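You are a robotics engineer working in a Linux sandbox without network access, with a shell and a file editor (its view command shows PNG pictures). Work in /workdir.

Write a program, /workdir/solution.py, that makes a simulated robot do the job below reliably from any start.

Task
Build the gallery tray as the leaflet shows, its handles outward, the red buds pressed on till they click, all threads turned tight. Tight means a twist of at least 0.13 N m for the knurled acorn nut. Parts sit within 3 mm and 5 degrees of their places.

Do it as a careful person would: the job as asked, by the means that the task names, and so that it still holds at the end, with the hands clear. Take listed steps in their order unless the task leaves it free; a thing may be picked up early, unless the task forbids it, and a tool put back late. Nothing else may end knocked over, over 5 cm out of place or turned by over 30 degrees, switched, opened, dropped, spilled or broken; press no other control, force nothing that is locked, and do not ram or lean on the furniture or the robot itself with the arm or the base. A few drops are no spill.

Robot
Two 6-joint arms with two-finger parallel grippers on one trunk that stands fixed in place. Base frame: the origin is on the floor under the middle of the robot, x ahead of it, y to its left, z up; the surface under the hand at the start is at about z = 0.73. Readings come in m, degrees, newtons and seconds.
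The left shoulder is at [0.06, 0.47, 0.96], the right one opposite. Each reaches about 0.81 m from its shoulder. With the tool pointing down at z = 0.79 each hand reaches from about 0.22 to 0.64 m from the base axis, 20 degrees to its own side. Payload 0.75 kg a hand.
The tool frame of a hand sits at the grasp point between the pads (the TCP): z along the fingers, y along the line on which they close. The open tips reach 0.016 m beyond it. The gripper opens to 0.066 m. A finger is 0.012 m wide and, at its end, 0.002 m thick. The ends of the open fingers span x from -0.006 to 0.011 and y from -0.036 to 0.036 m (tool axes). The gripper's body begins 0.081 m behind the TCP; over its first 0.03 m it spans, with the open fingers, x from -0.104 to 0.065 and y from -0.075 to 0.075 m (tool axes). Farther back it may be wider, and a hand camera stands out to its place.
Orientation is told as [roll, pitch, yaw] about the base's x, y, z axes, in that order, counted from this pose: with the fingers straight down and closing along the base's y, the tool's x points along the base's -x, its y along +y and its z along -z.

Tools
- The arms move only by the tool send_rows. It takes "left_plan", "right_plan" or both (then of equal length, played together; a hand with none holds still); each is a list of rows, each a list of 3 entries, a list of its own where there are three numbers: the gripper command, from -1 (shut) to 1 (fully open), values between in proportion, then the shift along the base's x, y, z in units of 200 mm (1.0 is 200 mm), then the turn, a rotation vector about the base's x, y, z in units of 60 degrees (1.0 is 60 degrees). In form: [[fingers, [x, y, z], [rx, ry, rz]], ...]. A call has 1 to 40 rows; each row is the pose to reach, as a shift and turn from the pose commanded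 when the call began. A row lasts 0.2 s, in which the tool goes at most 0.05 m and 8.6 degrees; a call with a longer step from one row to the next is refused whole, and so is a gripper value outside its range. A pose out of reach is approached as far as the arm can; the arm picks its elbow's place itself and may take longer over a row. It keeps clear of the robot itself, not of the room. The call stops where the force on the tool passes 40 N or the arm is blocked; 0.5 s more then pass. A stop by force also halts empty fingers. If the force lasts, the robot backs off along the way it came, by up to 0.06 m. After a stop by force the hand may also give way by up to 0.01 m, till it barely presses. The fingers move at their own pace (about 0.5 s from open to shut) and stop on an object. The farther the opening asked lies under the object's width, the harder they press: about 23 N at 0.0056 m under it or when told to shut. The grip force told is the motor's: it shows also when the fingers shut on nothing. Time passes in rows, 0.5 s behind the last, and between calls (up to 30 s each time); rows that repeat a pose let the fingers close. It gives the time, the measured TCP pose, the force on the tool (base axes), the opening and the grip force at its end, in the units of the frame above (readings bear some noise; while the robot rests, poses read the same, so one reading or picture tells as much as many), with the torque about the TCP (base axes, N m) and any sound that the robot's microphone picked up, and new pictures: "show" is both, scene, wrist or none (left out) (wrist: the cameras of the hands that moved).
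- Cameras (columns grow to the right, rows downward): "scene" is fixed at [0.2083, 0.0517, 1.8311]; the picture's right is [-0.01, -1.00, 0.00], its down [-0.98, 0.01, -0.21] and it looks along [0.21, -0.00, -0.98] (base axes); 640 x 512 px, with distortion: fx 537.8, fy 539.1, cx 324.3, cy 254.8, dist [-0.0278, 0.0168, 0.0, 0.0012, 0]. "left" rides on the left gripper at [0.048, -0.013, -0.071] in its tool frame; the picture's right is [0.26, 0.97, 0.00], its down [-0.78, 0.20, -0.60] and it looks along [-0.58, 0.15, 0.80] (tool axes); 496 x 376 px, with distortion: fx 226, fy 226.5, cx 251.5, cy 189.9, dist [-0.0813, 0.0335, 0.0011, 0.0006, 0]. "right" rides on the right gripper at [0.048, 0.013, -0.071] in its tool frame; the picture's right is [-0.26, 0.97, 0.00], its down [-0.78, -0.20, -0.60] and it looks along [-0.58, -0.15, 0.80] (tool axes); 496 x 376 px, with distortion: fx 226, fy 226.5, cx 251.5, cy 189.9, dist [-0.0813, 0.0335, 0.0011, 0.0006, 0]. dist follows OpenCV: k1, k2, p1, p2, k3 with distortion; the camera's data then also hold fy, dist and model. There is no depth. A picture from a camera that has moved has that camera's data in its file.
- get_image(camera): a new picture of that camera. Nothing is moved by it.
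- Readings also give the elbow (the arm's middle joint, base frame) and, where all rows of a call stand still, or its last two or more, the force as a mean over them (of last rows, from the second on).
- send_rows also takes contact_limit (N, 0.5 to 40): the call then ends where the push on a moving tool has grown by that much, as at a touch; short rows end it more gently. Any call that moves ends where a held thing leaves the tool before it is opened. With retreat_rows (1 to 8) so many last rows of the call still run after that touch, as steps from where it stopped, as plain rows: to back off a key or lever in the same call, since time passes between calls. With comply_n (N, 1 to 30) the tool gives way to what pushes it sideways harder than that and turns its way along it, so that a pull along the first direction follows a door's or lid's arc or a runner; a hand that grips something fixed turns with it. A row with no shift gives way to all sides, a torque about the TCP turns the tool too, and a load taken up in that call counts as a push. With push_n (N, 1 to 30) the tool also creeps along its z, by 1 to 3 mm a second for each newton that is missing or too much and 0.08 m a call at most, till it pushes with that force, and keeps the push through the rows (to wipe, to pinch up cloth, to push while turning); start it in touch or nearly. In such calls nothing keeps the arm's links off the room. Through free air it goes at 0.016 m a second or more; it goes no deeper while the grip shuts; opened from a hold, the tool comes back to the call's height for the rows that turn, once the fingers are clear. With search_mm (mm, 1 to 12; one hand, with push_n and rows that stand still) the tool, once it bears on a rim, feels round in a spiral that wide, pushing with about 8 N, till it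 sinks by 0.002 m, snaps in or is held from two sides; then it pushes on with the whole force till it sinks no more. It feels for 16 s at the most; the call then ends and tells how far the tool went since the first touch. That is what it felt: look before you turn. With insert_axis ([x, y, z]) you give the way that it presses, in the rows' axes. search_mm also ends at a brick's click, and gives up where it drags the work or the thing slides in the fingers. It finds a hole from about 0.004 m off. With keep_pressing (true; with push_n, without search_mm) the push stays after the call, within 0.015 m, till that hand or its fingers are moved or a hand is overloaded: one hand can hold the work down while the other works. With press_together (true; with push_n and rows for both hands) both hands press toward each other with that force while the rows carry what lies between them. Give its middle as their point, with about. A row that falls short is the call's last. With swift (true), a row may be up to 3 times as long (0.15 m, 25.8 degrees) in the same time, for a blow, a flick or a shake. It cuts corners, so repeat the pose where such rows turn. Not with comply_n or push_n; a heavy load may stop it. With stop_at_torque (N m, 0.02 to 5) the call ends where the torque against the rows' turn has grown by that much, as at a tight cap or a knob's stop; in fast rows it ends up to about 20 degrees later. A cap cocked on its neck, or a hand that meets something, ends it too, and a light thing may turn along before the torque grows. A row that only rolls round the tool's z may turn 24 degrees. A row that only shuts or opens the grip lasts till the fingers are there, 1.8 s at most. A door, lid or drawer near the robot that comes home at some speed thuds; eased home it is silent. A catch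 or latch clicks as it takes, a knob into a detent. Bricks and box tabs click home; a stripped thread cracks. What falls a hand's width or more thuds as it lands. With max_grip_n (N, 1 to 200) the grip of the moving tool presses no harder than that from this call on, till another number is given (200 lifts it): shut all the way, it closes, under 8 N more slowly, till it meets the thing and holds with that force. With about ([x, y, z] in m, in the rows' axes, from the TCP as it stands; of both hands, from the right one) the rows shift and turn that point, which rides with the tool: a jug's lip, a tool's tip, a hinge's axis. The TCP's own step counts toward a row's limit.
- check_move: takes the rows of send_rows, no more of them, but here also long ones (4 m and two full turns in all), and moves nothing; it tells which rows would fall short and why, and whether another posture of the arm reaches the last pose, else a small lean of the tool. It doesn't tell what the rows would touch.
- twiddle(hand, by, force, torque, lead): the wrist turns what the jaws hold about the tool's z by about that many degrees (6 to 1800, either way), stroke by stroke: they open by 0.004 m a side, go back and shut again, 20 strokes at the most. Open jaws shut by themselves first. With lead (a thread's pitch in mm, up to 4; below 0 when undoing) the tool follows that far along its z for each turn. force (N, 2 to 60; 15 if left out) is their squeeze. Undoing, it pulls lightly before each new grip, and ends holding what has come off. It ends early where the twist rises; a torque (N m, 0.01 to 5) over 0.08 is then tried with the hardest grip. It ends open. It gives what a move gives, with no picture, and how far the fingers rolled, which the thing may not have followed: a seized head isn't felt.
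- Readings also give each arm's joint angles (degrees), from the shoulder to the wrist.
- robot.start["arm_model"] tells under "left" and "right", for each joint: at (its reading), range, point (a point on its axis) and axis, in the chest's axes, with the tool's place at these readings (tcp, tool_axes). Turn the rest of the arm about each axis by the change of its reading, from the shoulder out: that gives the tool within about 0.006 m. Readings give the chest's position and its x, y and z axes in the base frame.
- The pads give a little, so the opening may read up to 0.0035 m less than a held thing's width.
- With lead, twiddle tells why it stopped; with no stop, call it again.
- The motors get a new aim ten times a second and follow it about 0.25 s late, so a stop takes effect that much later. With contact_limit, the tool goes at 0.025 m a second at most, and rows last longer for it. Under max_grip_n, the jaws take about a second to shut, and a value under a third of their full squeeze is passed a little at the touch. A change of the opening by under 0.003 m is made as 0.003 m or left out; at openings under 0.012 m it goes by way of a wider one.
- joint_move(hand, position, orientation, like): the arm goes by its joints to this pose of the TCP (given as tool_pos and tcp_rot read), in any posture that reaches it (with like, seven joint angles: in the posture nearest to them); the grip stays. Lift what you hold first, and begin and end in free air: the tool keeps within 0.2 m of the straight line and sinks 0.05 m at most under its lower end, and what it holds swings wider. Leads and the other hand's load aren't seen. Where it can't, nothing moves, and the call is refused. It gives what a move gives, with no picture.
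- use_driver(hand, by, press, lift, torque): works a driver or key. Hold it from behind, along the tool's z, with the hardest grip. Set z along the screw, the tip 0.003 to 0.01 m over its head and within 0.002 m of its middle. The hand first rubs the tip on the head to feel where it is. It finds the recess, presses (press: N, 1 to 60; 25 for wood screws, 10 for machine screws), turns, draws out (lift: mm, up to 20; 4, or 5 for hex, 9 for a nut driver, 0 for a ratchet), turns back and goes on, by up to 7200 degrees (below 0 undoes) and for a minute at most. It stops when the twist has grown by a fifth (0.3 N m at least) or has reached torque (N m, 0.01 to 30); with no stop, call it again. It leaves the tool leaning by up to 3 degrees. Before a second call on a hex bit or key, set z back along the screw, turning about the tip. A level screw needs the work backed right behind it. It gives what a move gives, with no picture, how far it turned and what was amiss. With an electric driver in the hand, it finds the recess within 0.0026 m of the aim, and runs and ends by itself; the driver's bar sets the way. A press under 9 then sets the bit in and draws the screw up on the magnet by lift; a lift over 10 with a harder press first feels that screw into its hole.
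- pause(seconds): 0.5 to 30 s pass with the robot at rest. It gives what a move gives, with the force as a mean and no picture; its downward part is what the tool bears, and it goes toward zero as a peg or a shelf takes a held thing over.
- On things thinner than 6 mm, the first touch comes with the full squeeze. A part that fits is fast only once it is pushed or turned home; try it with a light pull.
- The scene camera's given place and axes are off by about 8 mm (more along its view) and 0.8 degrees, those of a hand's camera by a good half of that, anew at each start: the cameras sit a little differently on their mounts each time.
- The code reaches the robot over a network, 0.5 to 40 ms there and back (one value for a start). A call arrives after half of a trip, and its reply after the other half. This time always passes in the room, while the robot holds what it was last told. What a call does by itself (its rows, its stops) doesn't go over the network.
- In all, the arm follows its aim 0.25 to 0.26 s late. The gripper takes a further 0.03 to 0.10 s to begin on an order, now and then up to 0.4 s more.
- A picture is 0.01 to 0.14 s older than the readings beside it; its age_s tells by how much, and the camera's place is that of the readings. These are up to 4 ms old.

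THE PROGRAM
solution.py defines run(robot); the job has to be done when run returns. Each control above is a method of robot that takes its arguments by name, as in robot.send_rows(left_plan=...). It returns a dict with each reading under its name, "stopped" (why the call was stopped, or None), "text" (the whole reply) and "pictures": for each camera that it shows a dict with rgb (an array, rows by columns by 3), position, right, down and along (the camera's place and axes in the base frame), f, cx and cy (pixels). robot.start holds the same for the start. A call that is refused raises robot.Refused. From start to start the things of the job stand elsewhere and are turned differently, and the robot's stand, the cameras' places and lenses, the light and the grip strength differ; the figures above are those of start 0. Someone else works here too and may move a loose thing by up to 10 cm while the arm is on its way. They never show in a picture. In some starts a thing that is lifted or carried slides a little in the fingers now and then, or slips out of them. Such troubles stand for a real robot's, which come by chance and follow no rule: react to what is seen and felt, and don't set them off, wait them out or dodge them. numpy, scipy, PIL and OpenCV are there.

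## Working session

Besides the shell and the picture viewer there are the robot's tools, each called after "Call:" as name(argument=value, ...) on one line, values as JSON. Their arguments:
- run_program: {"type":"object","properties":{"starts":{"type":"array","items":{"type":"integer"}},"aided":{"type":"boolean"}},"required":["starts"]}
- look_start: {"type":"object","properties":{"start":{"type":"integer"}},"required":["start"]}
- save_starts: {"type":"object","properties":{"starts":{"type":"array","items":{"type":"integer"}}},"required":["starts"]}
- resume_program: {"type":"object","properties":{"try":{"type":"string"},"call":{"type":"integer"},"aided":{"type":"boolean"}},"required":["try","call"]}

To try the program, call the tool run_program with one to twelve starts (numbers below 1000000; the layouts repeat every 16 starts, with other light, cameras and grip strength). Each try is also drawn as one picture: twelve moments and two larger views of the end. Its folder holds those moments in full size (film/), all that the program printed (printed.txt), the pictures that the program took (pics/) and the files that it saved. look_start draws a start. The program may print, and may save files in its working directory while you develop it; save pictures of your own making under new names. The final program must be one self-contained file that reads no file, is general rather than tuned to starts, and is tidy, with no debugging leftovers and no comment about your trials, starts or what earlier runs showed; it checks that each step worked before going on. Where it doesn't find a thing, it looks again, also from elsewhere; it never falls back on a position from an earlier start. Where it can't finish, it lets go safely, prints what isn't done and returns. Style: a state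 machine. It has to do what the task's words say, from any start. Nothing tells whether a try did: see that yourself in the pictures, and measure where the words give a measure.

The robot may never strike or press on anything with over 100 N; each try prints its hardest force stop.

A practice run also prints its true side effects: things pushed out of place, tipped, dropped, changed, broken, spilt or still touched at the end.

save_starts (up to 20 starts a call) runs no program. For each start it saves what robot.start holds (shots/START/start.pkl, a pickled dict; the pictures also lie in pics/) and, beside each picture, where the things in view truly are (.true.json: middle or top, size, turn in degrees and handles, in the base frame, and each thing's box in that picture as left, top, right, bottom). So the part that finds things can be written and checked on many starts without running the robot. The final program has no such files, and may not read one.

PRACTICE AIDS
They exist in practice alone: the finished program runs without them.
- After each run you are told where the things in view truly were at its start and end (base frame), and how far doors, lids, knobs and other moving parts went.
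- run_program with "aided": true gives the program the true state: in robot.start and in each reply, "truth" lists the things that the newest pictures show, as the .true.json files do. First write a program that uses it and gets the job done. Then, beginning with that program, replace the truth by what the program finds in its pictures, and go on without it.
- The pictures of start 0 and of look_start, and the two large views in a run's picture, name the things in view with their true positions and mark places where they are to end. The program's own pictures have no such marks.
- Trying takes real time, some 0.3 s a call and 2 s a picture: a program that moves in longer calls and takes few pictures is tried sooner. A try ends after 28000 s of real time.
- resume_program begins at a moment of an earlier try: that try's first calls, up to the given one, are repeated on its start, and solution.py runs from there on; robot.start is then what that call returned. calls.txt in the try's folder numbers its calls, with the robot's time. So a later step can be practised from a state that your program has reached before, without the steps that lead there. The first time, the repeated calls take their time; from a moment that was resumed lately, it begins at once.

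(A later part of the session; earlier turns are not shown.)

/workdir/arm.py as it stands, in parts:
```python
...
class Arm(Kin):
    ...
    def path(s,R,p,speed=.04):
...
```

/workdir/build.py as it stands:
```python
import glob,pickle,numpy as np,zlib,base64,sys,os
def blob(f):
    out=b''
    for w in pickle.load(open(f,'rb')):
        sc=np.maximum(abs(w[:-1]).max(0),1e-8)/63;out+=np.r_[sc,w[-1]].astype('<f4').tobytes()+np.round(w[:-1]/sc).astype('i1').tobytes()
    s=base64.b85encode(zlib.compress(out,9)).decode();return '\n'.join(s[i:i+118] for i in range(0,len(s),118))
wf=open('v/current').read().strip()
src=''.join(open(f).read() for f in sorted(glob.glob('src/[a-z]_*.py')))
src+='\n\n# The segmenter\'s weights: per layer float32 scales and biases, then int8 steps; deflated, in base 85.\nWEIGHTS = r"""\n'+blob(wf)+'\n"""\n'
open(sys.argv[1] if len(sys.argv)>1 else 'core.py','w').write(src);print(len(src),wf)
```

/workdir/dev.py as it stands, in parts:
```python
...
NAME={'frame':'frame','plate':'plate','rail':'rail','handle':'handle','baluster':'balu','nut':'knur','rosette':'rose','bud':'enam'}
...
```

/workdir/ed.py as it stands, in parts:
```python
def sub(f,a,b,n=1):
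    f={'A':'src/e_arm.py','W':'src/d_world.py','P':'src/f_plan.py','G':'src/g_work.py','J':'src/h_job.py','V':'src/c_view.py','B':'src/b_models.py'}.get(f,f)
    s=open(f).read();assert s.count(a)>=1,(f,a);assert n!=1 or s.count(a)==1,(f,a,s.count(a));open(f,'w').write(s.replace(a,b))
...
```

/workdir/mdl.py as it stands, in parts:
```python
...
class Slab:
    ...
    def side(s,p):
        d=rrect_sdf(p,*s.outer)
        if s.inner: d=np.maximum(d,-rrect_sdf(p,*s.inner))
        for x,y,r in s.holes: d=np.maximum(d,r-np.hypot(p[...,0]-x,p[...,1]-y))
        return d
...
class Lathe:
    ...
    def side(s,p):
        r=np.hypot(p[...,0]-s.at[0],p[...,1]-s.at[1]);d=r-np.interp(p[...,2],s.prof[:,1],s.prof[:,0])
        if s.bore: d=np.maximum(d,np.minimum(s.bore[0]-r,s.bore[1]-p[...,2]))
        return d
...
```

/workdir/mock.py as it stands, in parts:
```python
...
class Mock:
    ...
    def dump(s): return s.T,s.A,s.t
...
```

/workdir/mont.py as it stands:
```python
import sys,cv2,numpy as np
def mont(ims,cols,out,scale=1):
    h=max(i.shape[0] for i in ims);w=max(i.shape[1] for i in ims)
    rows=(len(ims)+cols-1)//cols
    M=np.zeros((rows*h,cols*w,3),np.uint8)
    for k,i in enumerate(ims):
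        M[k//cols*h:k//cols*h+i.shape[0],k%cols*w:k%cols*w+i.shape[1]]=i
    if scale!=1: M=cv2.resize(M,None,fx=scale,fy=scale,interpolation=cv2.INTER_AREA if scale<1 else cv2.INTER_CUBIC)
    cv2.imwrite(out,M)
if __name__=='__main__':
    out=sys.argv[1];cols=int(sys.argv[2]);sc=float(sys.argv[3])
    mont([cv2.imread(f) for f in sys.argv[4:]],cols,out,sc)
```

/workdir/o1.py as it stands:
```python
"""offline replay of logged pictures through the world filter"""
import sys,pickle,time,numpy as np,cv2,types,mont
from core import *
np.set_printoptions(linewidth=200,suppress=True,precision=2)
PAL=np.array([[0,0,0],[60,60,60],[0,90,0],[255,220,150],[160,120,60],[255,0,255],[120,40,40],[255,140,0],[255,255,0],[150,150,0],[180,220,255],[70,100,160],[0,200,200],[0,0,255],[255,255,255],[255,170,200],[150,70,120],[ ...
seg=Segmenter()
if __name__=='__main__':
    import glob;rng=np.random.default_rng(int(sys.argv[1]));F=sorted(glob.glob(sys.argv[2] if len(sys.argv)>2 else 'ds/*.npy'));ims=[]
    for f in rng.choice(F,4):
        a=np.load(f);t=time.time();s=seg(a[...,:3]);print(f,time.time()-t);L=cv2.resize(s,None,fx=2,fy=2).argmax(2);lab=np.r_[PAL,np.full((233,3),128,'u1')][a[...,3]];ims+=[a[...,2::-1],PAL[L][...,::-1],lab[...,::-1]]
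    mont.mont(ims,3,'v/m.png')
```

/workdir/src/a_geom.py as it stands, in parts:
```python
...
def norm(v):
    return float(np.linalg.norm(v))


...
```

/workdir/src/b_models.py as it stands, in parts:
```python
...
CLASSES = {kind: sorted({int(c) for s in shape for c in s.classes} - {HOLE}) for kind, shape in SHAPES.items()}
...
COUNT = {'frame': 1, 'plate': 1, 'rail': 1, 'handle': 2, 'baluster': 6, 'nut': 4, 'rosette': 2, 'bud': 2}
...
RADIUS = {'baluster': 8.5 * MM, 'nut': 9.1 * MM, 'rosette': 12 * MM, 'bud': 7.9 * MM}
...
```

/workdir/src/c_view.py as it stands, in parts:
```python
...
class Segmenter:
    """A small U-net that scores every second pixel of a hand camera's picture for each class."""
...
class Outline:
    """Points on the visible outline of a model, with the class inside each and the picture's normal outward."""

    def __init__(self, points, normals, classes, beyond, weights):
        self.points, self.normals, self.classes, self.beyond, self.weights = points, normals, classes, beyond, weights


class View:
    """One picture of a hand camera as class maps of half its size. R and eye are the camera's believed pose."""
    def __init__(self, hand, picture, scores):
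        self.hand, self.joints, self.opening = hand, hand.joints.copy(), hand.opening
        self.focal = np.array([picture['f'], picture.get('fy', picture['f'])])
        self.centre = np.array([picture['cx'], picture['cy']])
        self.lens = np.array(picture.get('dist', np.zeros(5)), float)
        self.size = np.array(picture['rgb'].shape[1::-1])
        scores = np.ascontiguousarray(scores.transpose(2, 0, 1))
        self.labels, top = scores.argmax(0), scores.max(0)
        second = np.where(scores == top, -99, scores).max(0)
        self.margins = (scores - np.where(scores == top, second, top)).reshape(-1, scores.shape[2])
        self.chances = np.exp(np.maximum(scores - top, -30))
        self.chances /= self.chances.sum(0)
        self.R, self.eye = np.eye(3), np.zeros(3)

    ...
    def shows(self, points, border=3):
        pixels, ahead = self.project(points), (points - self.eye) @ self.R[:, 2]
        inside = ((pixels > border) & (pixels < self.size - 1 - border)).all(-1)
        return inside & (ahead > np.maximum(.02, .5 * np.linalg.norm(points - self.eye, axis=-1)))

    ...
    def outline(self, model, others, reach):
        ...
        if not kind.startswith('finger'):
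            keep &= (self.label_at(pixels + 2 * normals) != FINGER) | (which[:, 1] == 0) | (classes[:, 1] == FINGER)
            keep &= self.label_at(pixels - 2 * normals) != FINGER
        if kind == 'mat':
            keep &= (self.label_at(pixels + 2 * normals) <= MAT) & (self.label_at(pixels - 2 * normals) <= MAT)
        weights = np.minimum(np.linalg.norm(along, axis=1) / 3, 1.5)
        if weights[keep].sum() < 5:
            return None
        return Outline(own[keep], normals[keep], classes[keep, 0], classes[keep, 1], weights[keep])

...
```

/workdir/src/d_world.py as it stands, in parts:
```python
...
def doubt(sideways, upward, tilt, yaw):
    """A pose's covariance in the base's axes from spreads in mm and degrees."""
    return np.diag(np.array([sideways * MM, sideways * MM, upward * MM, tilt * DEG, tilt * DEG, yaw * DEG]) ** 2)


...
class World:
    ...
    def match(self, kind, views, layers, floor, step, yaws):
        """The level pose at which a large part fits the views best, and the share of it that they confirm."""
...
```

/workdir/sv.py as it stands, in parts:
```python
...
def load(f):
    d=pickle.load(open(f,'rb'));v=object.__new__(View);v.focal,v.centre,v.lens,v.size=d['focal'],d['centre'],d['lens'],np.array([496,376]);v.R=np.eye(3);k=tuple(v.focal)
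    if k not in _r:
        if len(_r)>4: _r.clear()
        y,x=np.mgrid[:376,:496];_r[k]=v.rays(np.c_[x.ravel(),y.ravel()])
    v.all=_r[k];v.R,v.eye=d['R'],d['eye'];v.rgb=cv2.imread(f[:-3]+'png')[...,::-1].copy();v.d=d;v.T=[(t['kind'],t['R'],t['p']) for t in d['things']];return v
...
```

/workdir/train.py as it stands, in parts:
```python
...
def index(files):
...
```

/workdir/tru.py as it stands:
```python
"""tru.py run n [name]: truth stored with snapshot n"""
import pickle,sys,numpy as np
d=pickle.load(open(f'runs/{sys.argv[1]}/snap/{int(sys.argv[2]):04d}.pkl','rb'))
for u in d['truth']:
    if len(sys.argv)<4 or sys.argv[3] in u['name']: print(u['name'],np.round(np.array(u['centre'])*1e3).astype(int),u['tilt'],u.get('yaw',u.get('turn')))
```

```bash
cd /workdir; cat > hist.py <<'E'
"""hist.py run name x y r: history of true things near a place"""
import pickle,sys,numpy as np,glob
last=None
for f in sorted(glob.glob(f'runs/{sys.argv[1]}/snap/*.pkl')):
    d=pickle.load(open(f,'rb'));x,y,r=map(float,sys.argv[3:6])
    L=sorted((tuple(np.round(np.array(u['centre'])*1e3).astype(int).tolist()),round(u['tilt'])) for u in d['truth'] if sys.argv[2] in u['name'] and np.hypot(u['centre'][0]*1e3-x,u['centre'][1]*1e3-y)<r)
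    if L and L!=last: print(d['n'],d['state'],L);last=L
E
python hist.py 035_start40 balu 385 311 60; ./tt 035_start40 57 147 140 | grep -v "look\|line_up\|fingers" | head -70
```

```text
5 survey [((387, 309, 755), 0)]
140 draw [((386, 311, 756), 6)]
145 draw [((385, 311, 756), 7)]
189 baluster [((385, 311, 756), 10)]
199 baluster [((385, 311, 756), 10), ((416, 333, 860), 0)]
201 baluster [((385, 311, 756), 10), ((414, 333, 843), 1)]
214 baluster [((385, 311, 756), 9), ((414, 336, 780), 0)]
238 baluster [((384, 311, 756), 10), ((414, 336, 780), 0)]
268 baluster [((385, 311, 756), 9), ((414, 335, 780), 0)]
 57 103.0 ===== make_room
 57 103.0 transfer [[bud@[431 110 747]]]
 57 103.0 grasp [bud@[431 110 747],[left,right]]
 58 109.1 go l 3 [426.8 102.4 785.6] miss [-1.9 -0.2 -0.5] [0. 0.6 -0.1] op29.3 Fz2
 60 111.2 go l 1 [424.7 93.8 789.9] miss [0.1 -0.6 -0. ] [-0.1 -0.1 -0. ] op29.3 Fz2
 62 113.4 go l 1 [425.8 96.6 787.4] miss [0.4 -1.2 0.3] [0.1 -0.1 0.1] op29.3 Fz-4
 63 114.7 go l 1 [425.8 96.6 767.4] miss [-0.4 1.5 -1. ] [-0. 0.1 -0.1] op29.3 Fz2
 65 116.8 sink 762.4 miss 0.5 off [0.4 -0.5 0.4] op29.3 Fz2
 66 117.7 put_down [left]
 68 127.7 go l 3 [343.6 255.6 776.9] miss [0.5 0.9 0.6] [-0.1 -0.1 0.2] op14.5 Fz3
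 69 127.7 forget [baluster@[378 171 740]]
 70 129.2 go l 1 [342. 254.4 777.3] miss [0.6 -0.3 0.5] [-0.1 -0.1 -0.4] op14.5 Fz-4
 71 130.6 go l 1 [342. 254.4 758. ] miss [2.2 0.6 4. ] [0.2 -0.5 0.3] op14.5 Fz12
 72 132.3 go l 1 [342. 254.4 752. ] miss [4.9 2.2 6.5] [0.2 -1.2 0.4] T op14.5 Fz16
 74 134.8 go l 1 [344.4 255.6 789.3] miss [-1.4 0.4 -0.9] [-0. 0.2 -0.1] op24.4 Fz-5
 74 134.8 ===== make_room
 74 134.8 ===== plate
 74 134.8 grasp [plate@[570 426 740],[left]]
 75 140.6 go l 3 [482.3 399.7 784.3] miss [0.3 -2.5 -0.5] [-0.2 -0.1 -0.2] op14.5 Fz2
 77 141.8 go l 1 [482.2 399.7 784.3] miss [0.4 -1.4 -0.2] [-0. 0. -0.1] op14.5 Fz0
 78 143.1 go l 1 [482.2 399.7 764.3] miss [-1.1 0.8 -0.4] [-0. 0.1 0.2] op14.5 Fz2
 82 147.0 sink 757.8 miss 1.8 off [1.5 -0.3 0.3] op14.5 Fz8
 83 147.8 !! stopped in row 1 (left hand): the force on the tool passed its limit at 40 N (the readings are from after the stop); the 
 83 147.8 SETBACK stopped in row 1 (left hand): the force on the tool passed its limit at 40 N (the readings are from after the stop);
 85 150.5 go l 1 [484.6 399. 829.4] miss [6.7 -0.5 6.2] [-0.1 -1.2 0.1] op10.1 Fz-3
 85 150.5 ===== plate
 85 150.5 grasp [plate@[570 426 740],[left]]
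 86 151.9 go l 1 [482.2 399.7 784.3] miss [3.7 -1. 6.1] [-0.2 -0.9 -0.3] op14.2 Fz2
 88 153.3 go l 1 [483.1 399.7 784.2] miss [0.5 -0.7 1.9] [-0. -0.3 0.1] op14.2 Fz2
 89 154.6 go l 1 [483.1 399.7 764.2] miss [1.8 0.7 4.6] [-0.1 -0.8 -0. ] op14.2 Fz2
 90 155.6 go l 1 [483.1 399.7 764.2] miss [2.1 0.7 2.7] [-0.1 -0.4 0.1] op14.2 Fz2
 93 158.9 sink 757.7 miss 2.1 off [1.5 -0.4 0.5] op13.9 Fz10
 95 162.4 go l 1 [481.3 398.3 809.4] miss [-1.6 0.2 -4.8] [0.3 0.8 -0.4] op2.6 Fz-6
 96 162.4 mount [[seat-plate[0 0]]]
 96 162.4 engage []
 97 165.0 go l 1 [478.4 397.8 869. ] miss [-0.4 -0.8 -1.5] [-0.3 -0.1 0.1] op2.6 Fz-6
 98 170.4 go l 2 [448.2 42.3 867.2] miss [2.3 0.8 -0.2] [0.1 -0.1 0. ] op2.6 Fz-4
 98 170.4 post_watcher []
 102 176.0 go l 1 [448.9 42.4 857. ] miss [3.3 1.9 -3.8] [0.4 -0.2 0.1] op2.6 Fz-4
 105 177.4 go l 1 [448.3 41.5 849.1] miss [2.3 0.2 2.7] [-0. -0.4 0.1] op2.6 Fz-3
 108 179.0 go l 1 [448.4 41.5 843.9] miss [0.9 0.7 -1.1] [-0. -0.3 -0. ] op2.6 Fz-1
 110 179.0 slip_on [0]
 111 180.4 go l 1 [448.5 41.4 841.7] miss [-0.3 0.5 -0.7] [0.3 -0.1 -0.2] op2.6 Fz-3
 113 183.1 sink 827.7 miss 3.0 off [-0. -0.2 -5.4] op2.6 Fz-1
 115 183.1 slip_on -> True
 115 183.1 engage -> True
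 115 183.1 push_home []
 116 184.9 go l 1 [448.4 41.7 819.6] miss [-0.7 0.3 -3. ] [-0.1 0.2 0.2] T op2.6 Fz-4
 117 186.2 go l 1 [448.4 41.7 808. ] miss [-0.6 0.4 0.5] [-0.1 -0.1 0. ] T op2.6 Fz-1
 118 187.6 go l 1 [448.4 41.7 796.5] miss [1.1 -1.3 5.1] [-0.4 -0.5 -0. ] T op2.6 Fz-1
 119 189.1 go l 1 [448.4 41.7 784.9] miss [-0.8 0.4 1.3] [-0.2 -0.2 -0.1] T op2.6 Fz-1
 120 190.5 go l 1 [448.4 41.7 778.4] miss [0. -0.2 2.4] [-0.3 -0.3 -0. ] T op2.6 Fz-1
 122 193.4 go l 1 [450.5 41.9 842. ] miss [1.7 -0.7 -1.7] [0.2 -0.1 -0.1] op9.3 Fz-3
 124 193.4 attach [plate@[540 46 763],seat-plate[0 0]]
 124 193.4 ===== draw
 124 193.4 drag [plate@[540 46 762],[495.1 344. 740. ]]
 124 193.4 grasp [plate@[540 46 762],[left]]
 126 202.9 go l 3 [544.1 177.7 806.6] miss [2. 0.7 -0.3] [1.8 0.4 -0.5] op16.2 Fz1
 128 204.0 go l 1 [544.7 177.8 807. ] miss [0.8 2.3 0.5] [2.1 0.7 -0.3] op16.2 Fz-2
 129 205.3 go l 1 [544.7 177.8 787. ] miss [2.5 1.2 -0.1] [1.9 0.3 -0.4] op16.2 Fz2
 133 210.3 sink 780.5 miss 2.3 off [2.4 4.2 1.1] op16.2 Fz7
 135 214.7 go l 1 [501.7 297.1 783.2] miss [-0.5 -9.4 2.1] [0.6 0.1 -0.5] T op3.8 Fz-3
 137 217.7 go l 1 [501.7 386.4 783.3] miss [-2.4 -11.4 0.4] [0.6 0.4 -1. ] T op3.5 Fz-3
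 139 220.6 go l 1 [501.7 475.7 783.4] miss [-0.6 -13.8 0.4] [0.6 0.5 -1.2] T op3.5 Fz-4
 143 224.2 go l 1 [499.4 463. 845.1] miss [1.1 1. 0.2] [1.1 0.2 -0.1] op13.6 Fz-3
 143 224.2 inspect [[487.6 333.6 740.2],2]
 144 229.0 go l 2 [493. 369.6 910.2] miss [2. -2.8 0.9] [-1. -0.2 0.3] op66.1 Fz-3
 146 232.2 go l 1 [437.6 309.4 903.8] miss [2. 0.6 2.4] [-1.1 0.8 -0.7] op66.1 Fz-1
 147 232.2 add baluster@[378 171 740] t2
 147 232.2 ===== draw
```

```bash
cd /workdir; ./trc runs/035_start40 0 44 150 | grep "baluster\|search\|=====" | sed 's/  */ /g; s/\[ /[/g' | cut -c1-140; python tru.py 035_start40 5 balu; cat o2.py | head -40
```

```text
 0 0.0 ===== survey
 28 41.5 add baluster@[328 97 740] t2
 28 41.5 add baluster@[302 313 729] t1
 28 41.5 add baluster@[357 208 740] t1
 28 41.5 add baluster@[388 311 740] t2
 28 41.5 add baluster@[377 171 741] t1
 28 41.5 search [[474.5 46.8 740.1]]
 44 82.5 add baluster@[266 265 739] t85
 44 82.5 search -> True
 44 82.5 ===== make_room
baluster [378 169 755] 0 20.0
baluster [281 261 738] 90 -95.0
baluster [387 309 755] 0 134.0
baluster [327  95 755] 0 153.0
baluster [356 206 755] 0 127.0
baluster [301 311 745] 0 87.0
import os;os.environ['OMP_NUM_THREADS']=os.environ['OPENBLAS_NUM_THREADS']='1'
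from o1 import *
NAME={'frame':'frame','plate':'plate','rail':'rail','handle':'handle','baluster':'balu','nut':'knur','rosette':'rose','bud':'enam'}
def draw(world,view,rgb,fits={},z=1):
    im=cv2.resize(rgb[...,::-1],None,fx=z,fy=z,interpolation=cv2.INTER_CUBIC).copy();world.enter(view)
    for t in view.hand.fingers+[world.mat]+world.known():
        if t.kind in RADIUS and not view.shows(t.middle,-10): continue
        o=view.outline(t.model(),world.models(view,t),.6)
        if o is None: continue
        px=(view.project(o.points@t.R.T+t.p)+.5)*z-.5;f=fits.get(t);col=(0,255,0) if f is None or f.share>.7 else (0,255,255) if f.share>.5 else (0,0,255)
        for u in np.round(px).astype(int): im[u[1]:u[1]+1+(z>2),u[0]:u[0]+1+(z>2)]=col
    return im
def compare(world,truth):
    out=[]
    for t in world.known():
        c=t.p+t.R@((CLOUDS[t.kind].min(0)+CLOUDS[t.kind].max(0))/2);L=[u for u in truth if NAME[t.kind] in u['name']]
        if L:
            u=min(L,key=lambda u:norm(u['centre']-c));d=(c-u['centre'])*1e3
            if norm(d)<30: out.append(f"{t.kind[:4]}{np.round(d,1)} t{tilt_of(t.R)/DEG:.0f}/{u['tilt']:.0f}");continue
        out.append(f'{t.kind[:4]}?{np.round(c*1e3)} t{tilt_of(t.R)/DEG:.0f}')
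    return ' | '.join(out)

def one(run,verbose=True):
    L=pickle.load(open(f'runs/{run}/log.pkl','rb'));P=[e for e in L if e[0]=='pic' and e[1]!='scene']
    first={h:next(e for e in P if e[1]==h) for h in('left','right')}
    world=World();H={}
    for h in first:
        e=first[h];H[h]=Hand(types.SimpleNamespace(start=dict(e[4],pictures=e[3]['pictures'])),world,h)
    def mk(e): H[e[1]].read(e[4]);p=e[3]['pictures'][e[1]];return View(H[e[1]],p,seg(p['rgb']))
    hi=sorted(P,key=lambda e:-e[4][e[1]+'_tool_pos'][2]);S=[e for e in hi if e[1]=='left'][:6]+[e for e in hi if e[1]=='right'][:6]
    V=[mk(e) for e in S];world.calibrate(V)
    O=pickle.load(open('v/off.pkl','rb'));n=int(run.split('start')[1])
    def rep():
        for h in H: print(' ',h[0],(H[h].errors[:6]-O[n,h][0][:6])/DEG,(H[h].errors[6:9]-O[n,h][0][6:])*1e3,(H[h].camera.own_p-O[n,h][1][1])*1e3,end='')
        print()
    print(run,end='')
    truth=[u for e in S for u in e[3]['truth']];ims=[]
    for v,e in zip(V,S):
        F=world.observe(v)
        if verbose: ims.append(draw(world,v,e[3]['pictures'][e[1]]['rgb'],F))
```

```bash
cd /workdir; cat > ev.py <<'E'
"""ev.py glob step: fits of believed things in snapshots with the current core"""
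from dev import *
import glob,types
def view(f,seg):
    d=pickle.load(open(f,'rb'));rgb=cv2.imread(f[:-3]+'png')[...,::-1].copy()
    v=View(types.SimpleNamespace(joints=d['joints'],opening=d['opening']),dict(f=d['focal'][0],fy=d['focal'][1],cx=d['centre'][0],cy=d['centre'][1],dist=d['lens'],rgb=rgb),seg(rgb));v.R,v.eye=d['R'],d['eye'];v.d=d;v.rgb=rgb;return v
def true_of(t,d):
    c=t['p']+t['R']@((CLOUDS[t['kind']].min(0)+CLOUDS[t['kind']].max(0))/2);L=[norm(u['centre']-c) for u in d['truth'] if NAME.get(t['kind'],'?') in u['name']]
    return min(L,default=9)
if __name__=='__main__':
    seg=Segmenter();out=[]
    for f in sorted(glob.glob(f'runs/{sys.argv[1]}/snap/*.pkl'))[::int(sys.argv[2])]:
        v=view(f,seg);T=v.d['things']
        for t in T:
            k=t['kind']
            if k not in COUNT or k in RADIUS and not v.shows(t['p'],-10): continue
            e=true_of(t,v.d)
            if e>(.004 if k in RADIUS else .005) and k!='bud' and t['parent']!='frame': continue
            others=[(u['kind'],u['R'],u['p']) for u in T if u is not t]
            fit=Fit(v,(k,t['R'],t['p']),doubt(1.2,1.2,2,2) if k in RADIUS else doubt(1,1,.4,.4),others,.33 if k in RADIUS else .5)
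            if fit.size: out.append((k,{None:'loose','frame':'on'}.get(t['parent'],'held'),norm(t['p']-v.eye),fit.size,fit.share,fit.present,fit.bare,norm(fit.shift[:3]),f))
    pickle.dump(out,open('v/ev.pkl','wb'))
    for k in COUNT:
        for w in('loose','held','on'):
            for near in(1,0):
                A=np.array([o[3:8] for o in out if o[:2]==(k,w) and (o[2]<.15)==near and o[3]>10])
                if len(A)>5: print(f"{k:8} {w:5} {'near' if near else 'far ':4} n{len(A):4} share {np.median(A[:,1]):.2f} <.5:{(A[:,1]<.5).mean():.2f} present<.25:{(A[:,2]<.25).mean():.3f} bare>.6:{(A[:,3]>.6).mean():.3f} shift {np.median(A[:,4])*1e3:.1f}")
E
time python ev.py '035_start*' 3
```

```text
frame    loose far  n 142 share 0.64 <.5:0.31 present<.25:0.042 bare>.6:0.007 shift 0.8
plate    loose far  n  43 share 0.93 <.5:0.05 present<.25:0.023 bare>.6:0.000 shift 0.4
plate    held  near n   8 share 0.81 <.5:0.00 present<.25:0.000 bare>.6:0.000 shift 0.7
plate    held  far  n  15 share 0.88 <.5:0.00 present<.25:0.000 bare>.6:0.000 shift 0.5
plate    on    far  n 101 share 0.87 <.5:0.06 present<.25:0.020 bare>.6:0.010 shift 0.7
rail     loose far  n  52 share 0.88 <.5:0.08 present<.25:0.000 bare>.6:0.000 shift 0.4
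rail     held  near n   8 share 0.85 <.5:0.00 present<.25:0.000 bare>.6:0.000 shift 0.4
rail     on    far  n  24 share 0.62 <.5:0.33 present<.25:0.042 bare>.6:0.000 shift 0.5
handle   loose near n   9 share 0.72 <.5:0.00 present<.25:0.000 bare>.6:0.000 shift 0.4
handle   loose far  n  64 share 0.70 <.5:0.20 present<.25:0.125 bare>.6:0.031 shift 0.6
handle   held  near n  14 share 0.72 <.5:0.07 present<.25:0.000 bare>.6:0.000 shift 0.3
handle   on    far  n  14 share 0.31 <.5:0.71 present<.25:0.286 bare>.6:0.000 shift 0.8
baluster loose near n  22 share 0.90 <.5:0.09 present<.25:0.000 bare>.6:0.000 shift 0.8
baluster loose far  n  99 share 0.86 <.5:0.09 present<.25:0.000 bare>.6:0.010 shift 0.6
baluster held  near n  27 share 0.90 <.5:0.04 present<.25:0.000 bare>.6:0.000 shift 0.4
baluster on    far  n 108 share 0.72 <.5:0.18 present<.25:0.093 bare>.6:0.000 shift 0.8
nut      loose near n  16 share 0.86 <.5:0.06 present<.25:0.000 bare>.6:0.000 shift 0.7
nut      loose far  n  53 share 0.78 <.5:0.23 present<.25:0.000 bare>.6:0.000 shift 0.6
nut      held  near n  10 share 0.55 <.5:0.30 present<.25:0.000 bare>.6:0.000 shift 0.9
rosette  loose far  n  44 share 0.80 <.5:0.18 present<.25:0.000 bare>.6:0.023 shift 0.5
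bud      loose near n   9 share 0.97 <.5:0.11 present<.25:0.000 bare>.6:0.000 shift 0.5
bud      loose far  n  63 share 1.00 <.5:0.10 present<.25:0.000 bare>.6:0.000 shift 0.4
real	0m28.807s
user	0m26.654s
sys	0m1.866s
```

```bash
cd /workdir; rm -rf src.bak2; cp -r src src.bak2; cat ed.py; cat > /tmp/e1.py <<'E'
from ed import *
sub(V,'''        self.margins = (scores - np.where(scores == top, second, top)).reshape(-1, scores.shape[2])
''','''        margins = list(scores - np.where(scores == top, second, top))
        for kind in COUNT:
            own = np.isin(range(len(scores)), CLASSES[kind] + [HOLE] * (kind in RADIUS))
            margins.append(scores[own].max(0) - scores[~own].max(0))
        self.margins = np.concatenate(margins)
''')
sub(V,'''        return Outline(own[keep], normals[keep], classes[keep, 0], classes[keep, 1], weights[keep])''',
'''        inner = classes[:, 0]
        if kind in COUNT:
            inner = np.where(np.isin(classes, CLASSES[kind] + [HOLE]).all(1) | (inner == HOLE), inner,
                             HOLE + 1 + list(COUNT).index(kind))
        return Outline(own[keep], normals[keep], inner[keep], classes[keep, 1], weights[keep])''')
sub(V,'''    """Points on the visible outline of a model, with the class inside each and the picture's normal outward."""''',
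'''    """Points on the visible outline of a model, with the picture's normal outward and the class on either side.

    On a part's silhouette, all of its classes count as one, which is numbered after the others.
    """''')
E
python /tmp/e1.py && python build.py && python ev.py '035_start*' 3
```

```text
def sub(f,a,b,n=1):
    f={'A':'src/e_arm.py','W':'src/d_world.py','P':'src/f_plan.py','G':'src/g_work.py','J':'src/h_job.py','V':'src/c_view.py','B':'src/b_models.py'}.get(f,f)
    s=open(f).read();assert s.count(a)>=1,(f,a);assert n!=1 or s.count(a)==1,(f,a,s.count(a));open(f,'w').write(s.replace(a,b))
def cut(f,a,z,b):
    f={'A':'src/e_arm.py','W':'src/d_world.py','P':'src/f_plan.py','G':'src/g_work.py','J':'src/h_job.py','V':'src/c_view.py','B':'src/b_models.py'}.get(f,f)
    s=open(f).read();assert s.count(a)==1,(f,a,s.count(a));i=s.index(a);j=s.index(z,i) if z else len(s);open(f,'w').write(s[:i]+b+s[j:])Traceback (most recent call last):
  File "/tmp/e1.py", line 2, in <module>
    sub(V,'''        self.margins = (scores - np.where(scores == top, second, top)).reshape(-1, scores.shape[2])
        ^
NameError: name 'V' is not defined
```

```bash
cd /workdir; printf "\nA,W,P,G,J,V,B='AWPGJVB'\n" >> ed.py; python /tmp/e1.py && python build.py && python ev.py '035_start*' 3
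```

```text
433606 v/w4.pkl
frame    loose far  n 143 share 0.66 <.5:0.30 present<.25:0.028 bare>.6:0.007 shift 0.8
plate    loose far  n  43 share 0.93 <.5:0.05 present<.25:0.023 bare>.6:0.000 shift 0.5
plate    held  near n   8 share 0.80 <.5:0.00 present<.25:0.000 bare>.6:0.000 shift 0.6
plate    held  far  n  15 share 0.88 <.5:0.00 present<.25:0.000 bare>.6:0.000 shift 0.5
plate    on    far  n 100 share 0.87 <.5:0.05 present<.25:0.010 bare>.6:0.010 shift 0.7
rail     loose far  n  52 share 0.90 <.5:0.06 present<.25:0.000 bare>.6:0.000 shift 0.4
rail     held  near n   8 share 0.84 <.5:0.00 present<.25:0.000 bare>.6:0.000 shift 0.5
rail     on    far  n  24 share 0.65 <.5:0.25 present<.25:0.000 bare>.6:0.000 shift 0.6
handle   loose near n   9 share 0.74 <.5:0.00 present<.25:0.000 bare>.6:0.000 shift 0.4
handle   loose far  n  64 share 0.71 <.5:0.19 present<.25:0.094 bare>.6:0.031 shift 0.7
handle   held  near n  14 share 0.69 <.5:0.07 present<.25:0.000 bare>.6:0.000 shift 0.2
handle   on    far  n  14 share 0.33 <.5:0.71 present<.25:0.286 bare>.6:0.000 shift 0.9
baluster loose near n  22 share 0.92 <.5:0.05 present<.25:0.000 bare>.6:0.000 shift 1.1
baluster loose far  n 100 share 0.89 <.5:0.09 present<.25:0.000 bare>.6:0.000 shift 0.7
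baluster held  near n  27 share 0.96 <.5:0.04 present<.25:0.000 bare>.6:0.000 shift 0.3
baluster on    far  n 106 share 0.75 <.5:0.15 present<.25:0.075 bare>.6:0.000 shift 1.0
nut      loose near n  16 share 0.91 <.5:0.00 present<.25:0.000 bare>.6:0.000 shift 0.8
nut      loose far  n  53 share 0.87 <.5:0.06 present<.25:0.000 bare>.6:0.000 shift 0.5
nut      held  near n  10 share 0.62 <.5:0.10 present<.25:0.100 bare>.6:0.000 shift 1.0
rosette  loose far  n  44 share 0.83 <.5:0.18 present<.25:0.000 bare>.6:0.023 shift 0.7
bud      loose near n   9 share 0.97 <.5:0.00 present<.25:0.000 bare>.6:0.000 shift 0.6
bud      loose far  n  64 share 1.00 <.5:0.06 present<.25:0.000 bare>.6:0.000 shift 0.4
```

```bash
cd /workdir; cat > fg.py <<'E'
"""fg.py glob: forget events vs truth"""
import re,glob,pickle,sys,numpy as np,os
NAME={'frame':'frame','plate':'plate','rail':'rail','handle':'handle','baluster':'balu','nut':'knur','rosette':'rose','bud':'enam'}
for run in sorted(glob.glob('runs/'+sys.argv[1])):
    out=[]
    for l in open(run+'/trace.txt'):
        m=re.match(r'\s*(\d+)\s+\S+\s+forget \[(\w+)@\[(.*?)\]',l)
        if m and int(m[1])>28:
            n,k,p=int(m[1]),m[2],np.array(m[3].split(),float)/1e3;f=f'{run}/snap/{n:04d}.pkl'
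            if not os.path.exists(f): continue
            d=pickle.load(open(f,'rb'));e=min([np.linalg.norm(np.array(u['centre'])[:2]-p[:2]) for u in d['truth'] if NAME[k] in u['name']],default=9)
            back=[t for t in d['things'] if t['kind']==k and np.linalg.norm(t['p']-p)<.03]
            if not back and e<.02: out.append(f"{n}:{k[:4]}{np.round(p*1e3).astype(int)} e{e*1e3:.0f} d{np.linalg.norm(p-d['eye'])*1e3:.0f}")
    print(run[5:],' | '.join(out))
E
python fg.py '035_*'
```

```text
035_start37 55:balu[421 293 740] e1 d290 | 81:balu[386 227 740] e1 d111 | 436:nut[ 410 -107  750] e12 d246 | 511:rose[324 -44 740] e1 d167 | 634:fram[533 369 740] e2 d233 | 636:fram[530 372 740] e2 d258 | 638:fram[534 374 728] e5 d300 | 640:fram[534 374 728] e5 d279 | 642:fram[535 375 728] e6 d348
035_start38 49:hand[362 339 740] e16 d147 | 128:rose[307 193 738] e4 d156 | 283:rose[330 263 740] e3 d150 | 283:rose[306 193 736] e4 d204 | 533:rose[305 196 733] e6 d340 | 694:rose[332 262 740] e1 d237 | 694:fram[473 305 740] e15 d338 | 702:rose[303 194 734] e4 d312 | 702:fram[455 315 740] e6 d230 | 704:fram[459 312 750] e2 d252
035_start39 86:balu[365 272 733] e11 d186 | 112:rose[356 -20 734] e1 d257 | 185:rose[322  57 730] e3 d320 | 242:balu[315 236 734] e17 d198 | 366:rose[326  57 730] e1 d276 | 378:hand[377 383 740] e16 d290
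035_start40 69:balu[378 171 740] e2 d157 | 164:balu[301 312 730] e1 d278 | 176:balu[299 312 730] e2 d280 | 249:balu[387 311 740] e3 d274
035_start41 634:rose[355 286 740] e1 d232
035_start42 153:rose[289 162 730] e1 d293 | 313:rose[289 164 730] e3 d155 | 321:rose[289 161 730] e0 d240
```

```bash
cd /workdir; rm -f v/m.png; M=oc W=4 python sv.py 035_start37 55 81 511 035_start38:283 035_start40:69 035_start40:164 035_start40:249 035_start41:634
```

```text
(no output)
```

View /workdir/v/m.png

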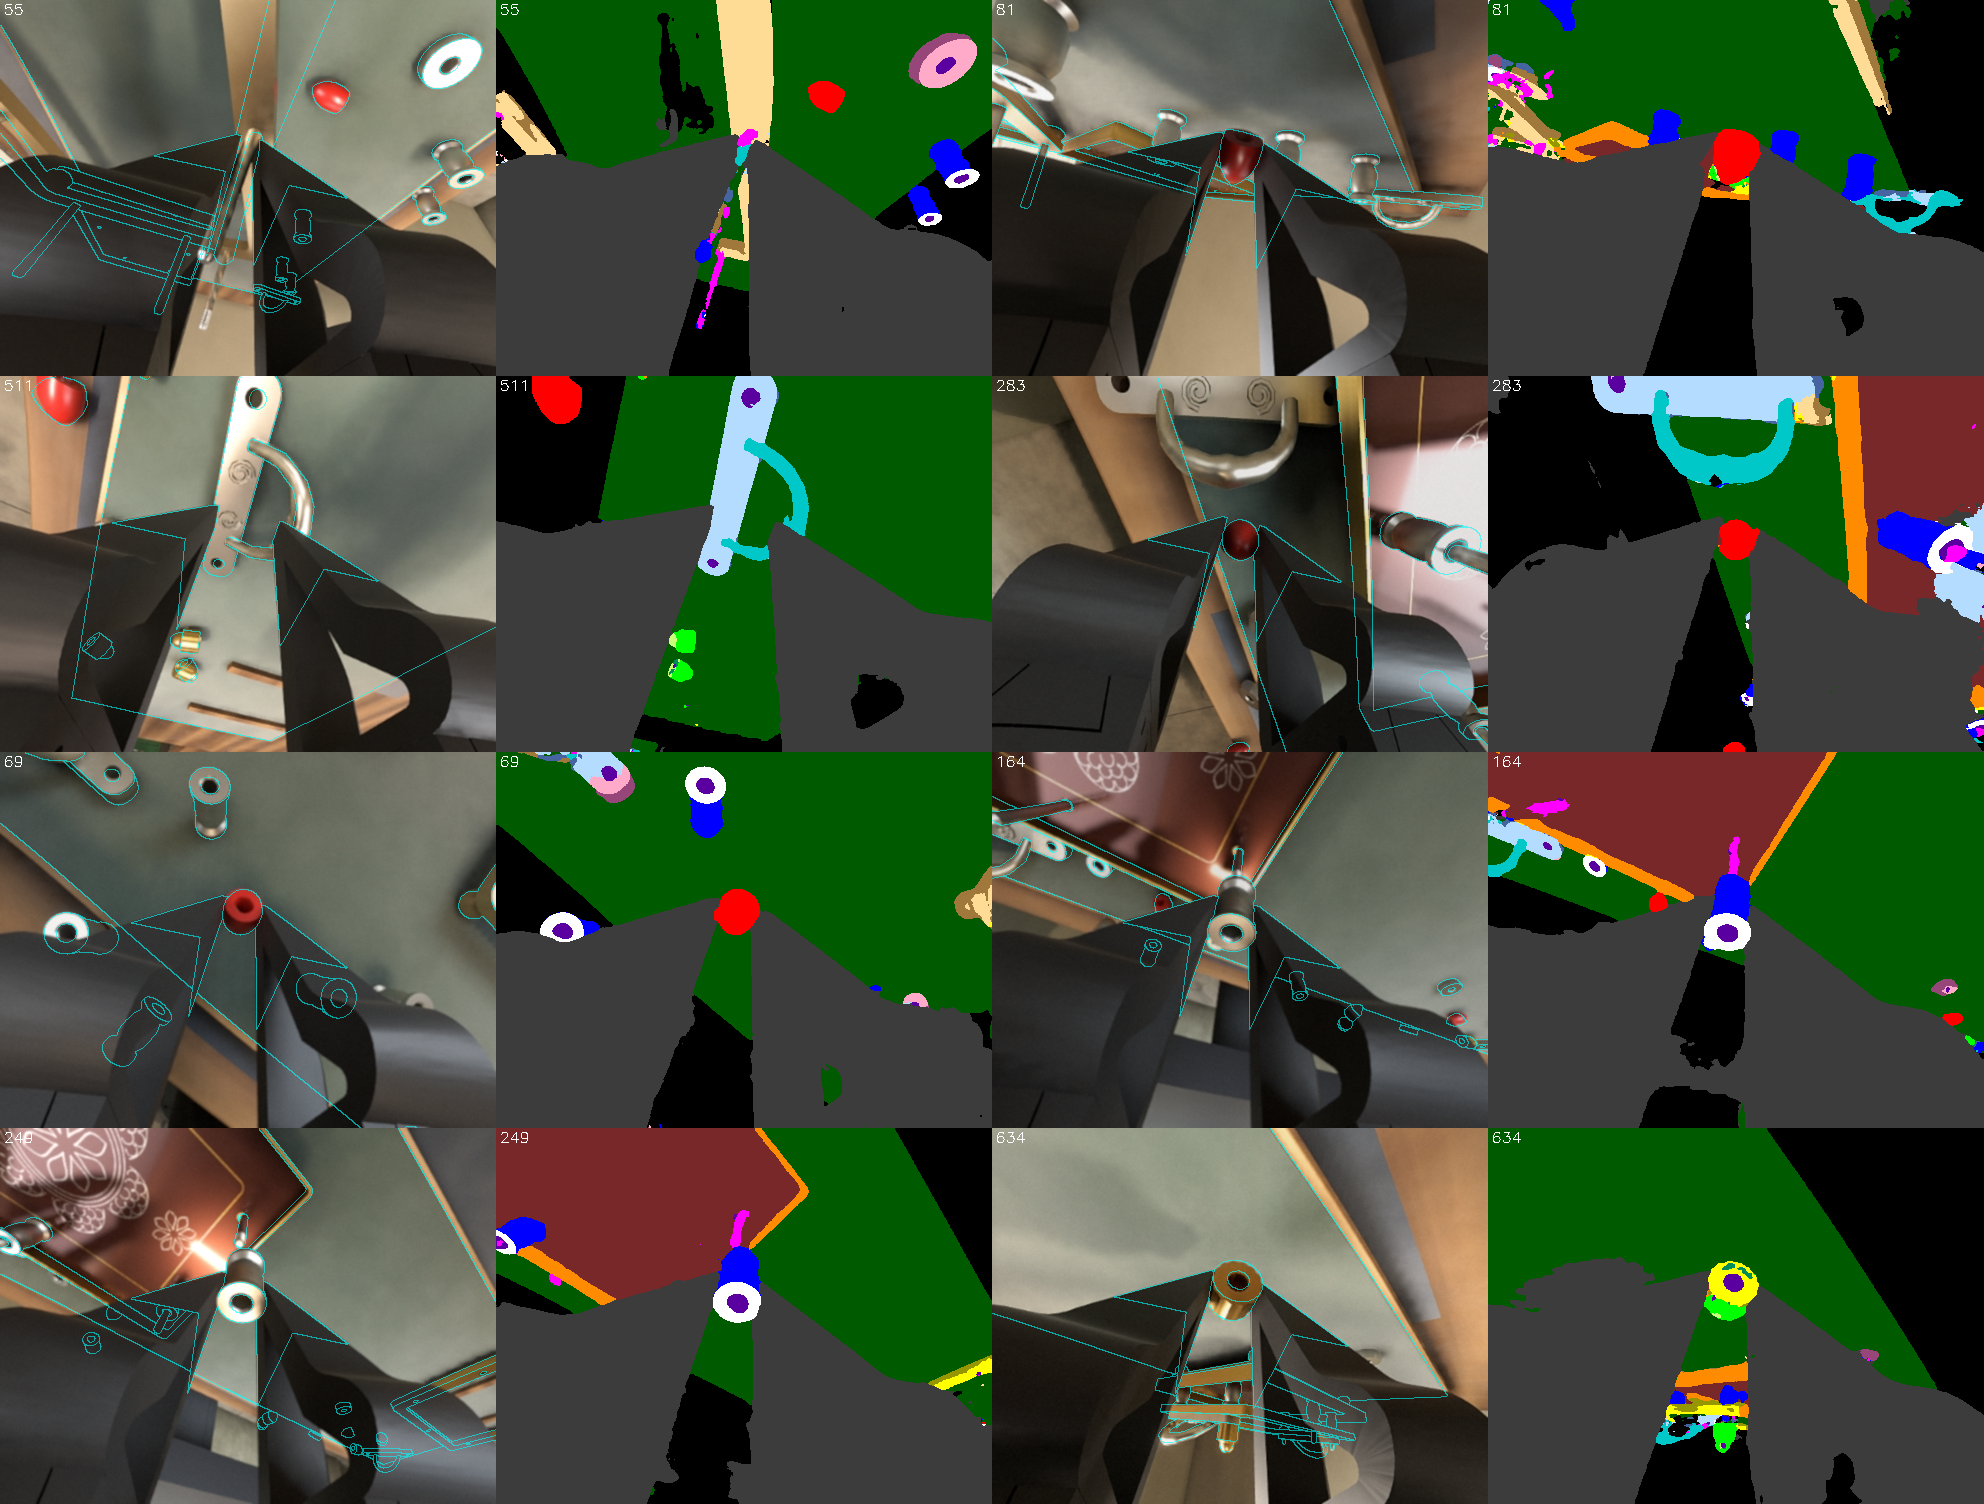

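```bash
cd /workdir; for n in 110 188 367 382 422 484 708; do ./trc runs/035_start37 $((n-2)) $n 150 | grep "go \|fingers\|!!\|look" | sed 's/  */ /g; s/\[ /[/g; s/ q \[.*//; s/; the commanded.*//' | cut -c1-125; echo; done; ./trc runs/035_start41 283 290 150 | sed 's/  */ /g; s/\[ /[/g; s/ q \[.*//; s/; the commanded.*//' | cut -c1-125;  grep -i -h "slip\|slid" runs/035_start*/printed.txt | sort | uniq -c | head
```

```text
 108 198.1 go l 1 [483.2 404.1 809. ] miss [-2.6 1.5 -2.9] [0.1 0.6 0.4] op4.3 Fz-6
 109 198.1 look l 109 fram:0.46/98X plat*:0.81/253 | frame[-0.1 0.8 -0.1]t0/0 plate[-0.3 1.1 1.1]t14/14
 110 199.8 !! stopped in row 3 (left hand): the held thing left the tool
 110 199.8 let_go [left,0.007,0.07]

 187 298.7 fingers [] -> 14.6
 188 300.5 !! stopped in row 5 (left hand): the held thing left the tool
 188 300.5 let_go [left,0.007,0.05206]

 365 529.6 go r 1 [540.6 -315.5 815.2] miss [-2.5 -0.2 -5.1] [-0.6 0.3 0.3] op18.7 Fz-7
 366 529.6 look r 366 rail*:0.78/192 | rail[-2.2 1.4 0.8]t2/2
 367 532.9 !! stopped in row 8 (right hand): the held thing left the tool
 367 532.9 let_go [right,0.007,0.01982]

 380 552.8 go r 1 [542.1 -332.2 815.6] miss [-0.3 0.8 -0.8] [-0. -0.2 0.1] op19.2 Fz-5
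 381 552.8 look r 381 rail*:0.94/211/s21 | rail[-0.6 0.9 1. ]t13/13
 382 554.8 !! stopped in row 3 (right hand): the held thing left the tool
 382 554.8 let_go [right,0.007,0.05755]

 420 614.3 go l 1 [389.4 59.9 805.9] miss [3.1 -2.3 -3.9] [0.9 0.4 0.1] op13.9 Fz-6
 421 614.3 look l 421 hand:0.44/81X nut:0.20/30X rail*:0.84/254 | rail[-0.9 1.1 -0.2]t1/1
 422 616.7 !! stopped in row 6 (left hand): the held thing left the tool
 422 616.7 let_go [left,0.007,0.04234]

 483 696.8 fingers [] -> 18.5
 484 698.9 !! stopped in row 6 (left hand): the held thing left the tool
 484 698.9 let_go [left,0.007,0.04439]

 706 1070.0 go l 1 [587.3 475.9 828.7] miss [0.5 -59.2 -0.1] [-1.8 0.1 -7.4] T op22.9 Fz-7
 707 1070.9 fingers [] -> 16.1
 708 1075.1 !! stopped in row 13 (left hand): the held thing left the tool
 708 1075.1 let_go [left,0.007,0.07]

 283 420.6 go r 1 [552.3 -357.1 769.4] miss [0.3 0.6 -0.1] [-0.1 0.4 -0. ] op32.0 Fz1
 284 421.6 line_up 0.7 [0.4 0.5 0. ] h4.9
 285 422.7 sink 764.4 miss -0.0 off [1.1 -0.1 0. ] op32.0 Fz2
 286 423.7 fingers [] -> 18.6
 287 426.4 go r 1 [553.5 -357.4 814.3] miss [-0.8 0.4 -4. ] [-0.2 0.4 0.4] op19.3 Fz-6
 288 426.4 look r 288 rail*:0.80/139 | rail[-1.8 5.5 18.3]t4/12
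 288 426.4 put_down [right]
 289 428.7 !! stopped in row 4 (right hand): the held thing left the tool
 289 428.7 SETBACK stopped in row 4 (right hand): the held thing left the tool
 289 428.7 free_hands []
 289 428.7 lower [right]
 289 428.7 forget [rail@[548 -244 823]]
 289 428.7 let_go [right,0.007,0.05036]
 290 429.7 fingers [0.007] -> 6.0
      1 Setback in step "make_room": the frame slipped out of the fingers.
```

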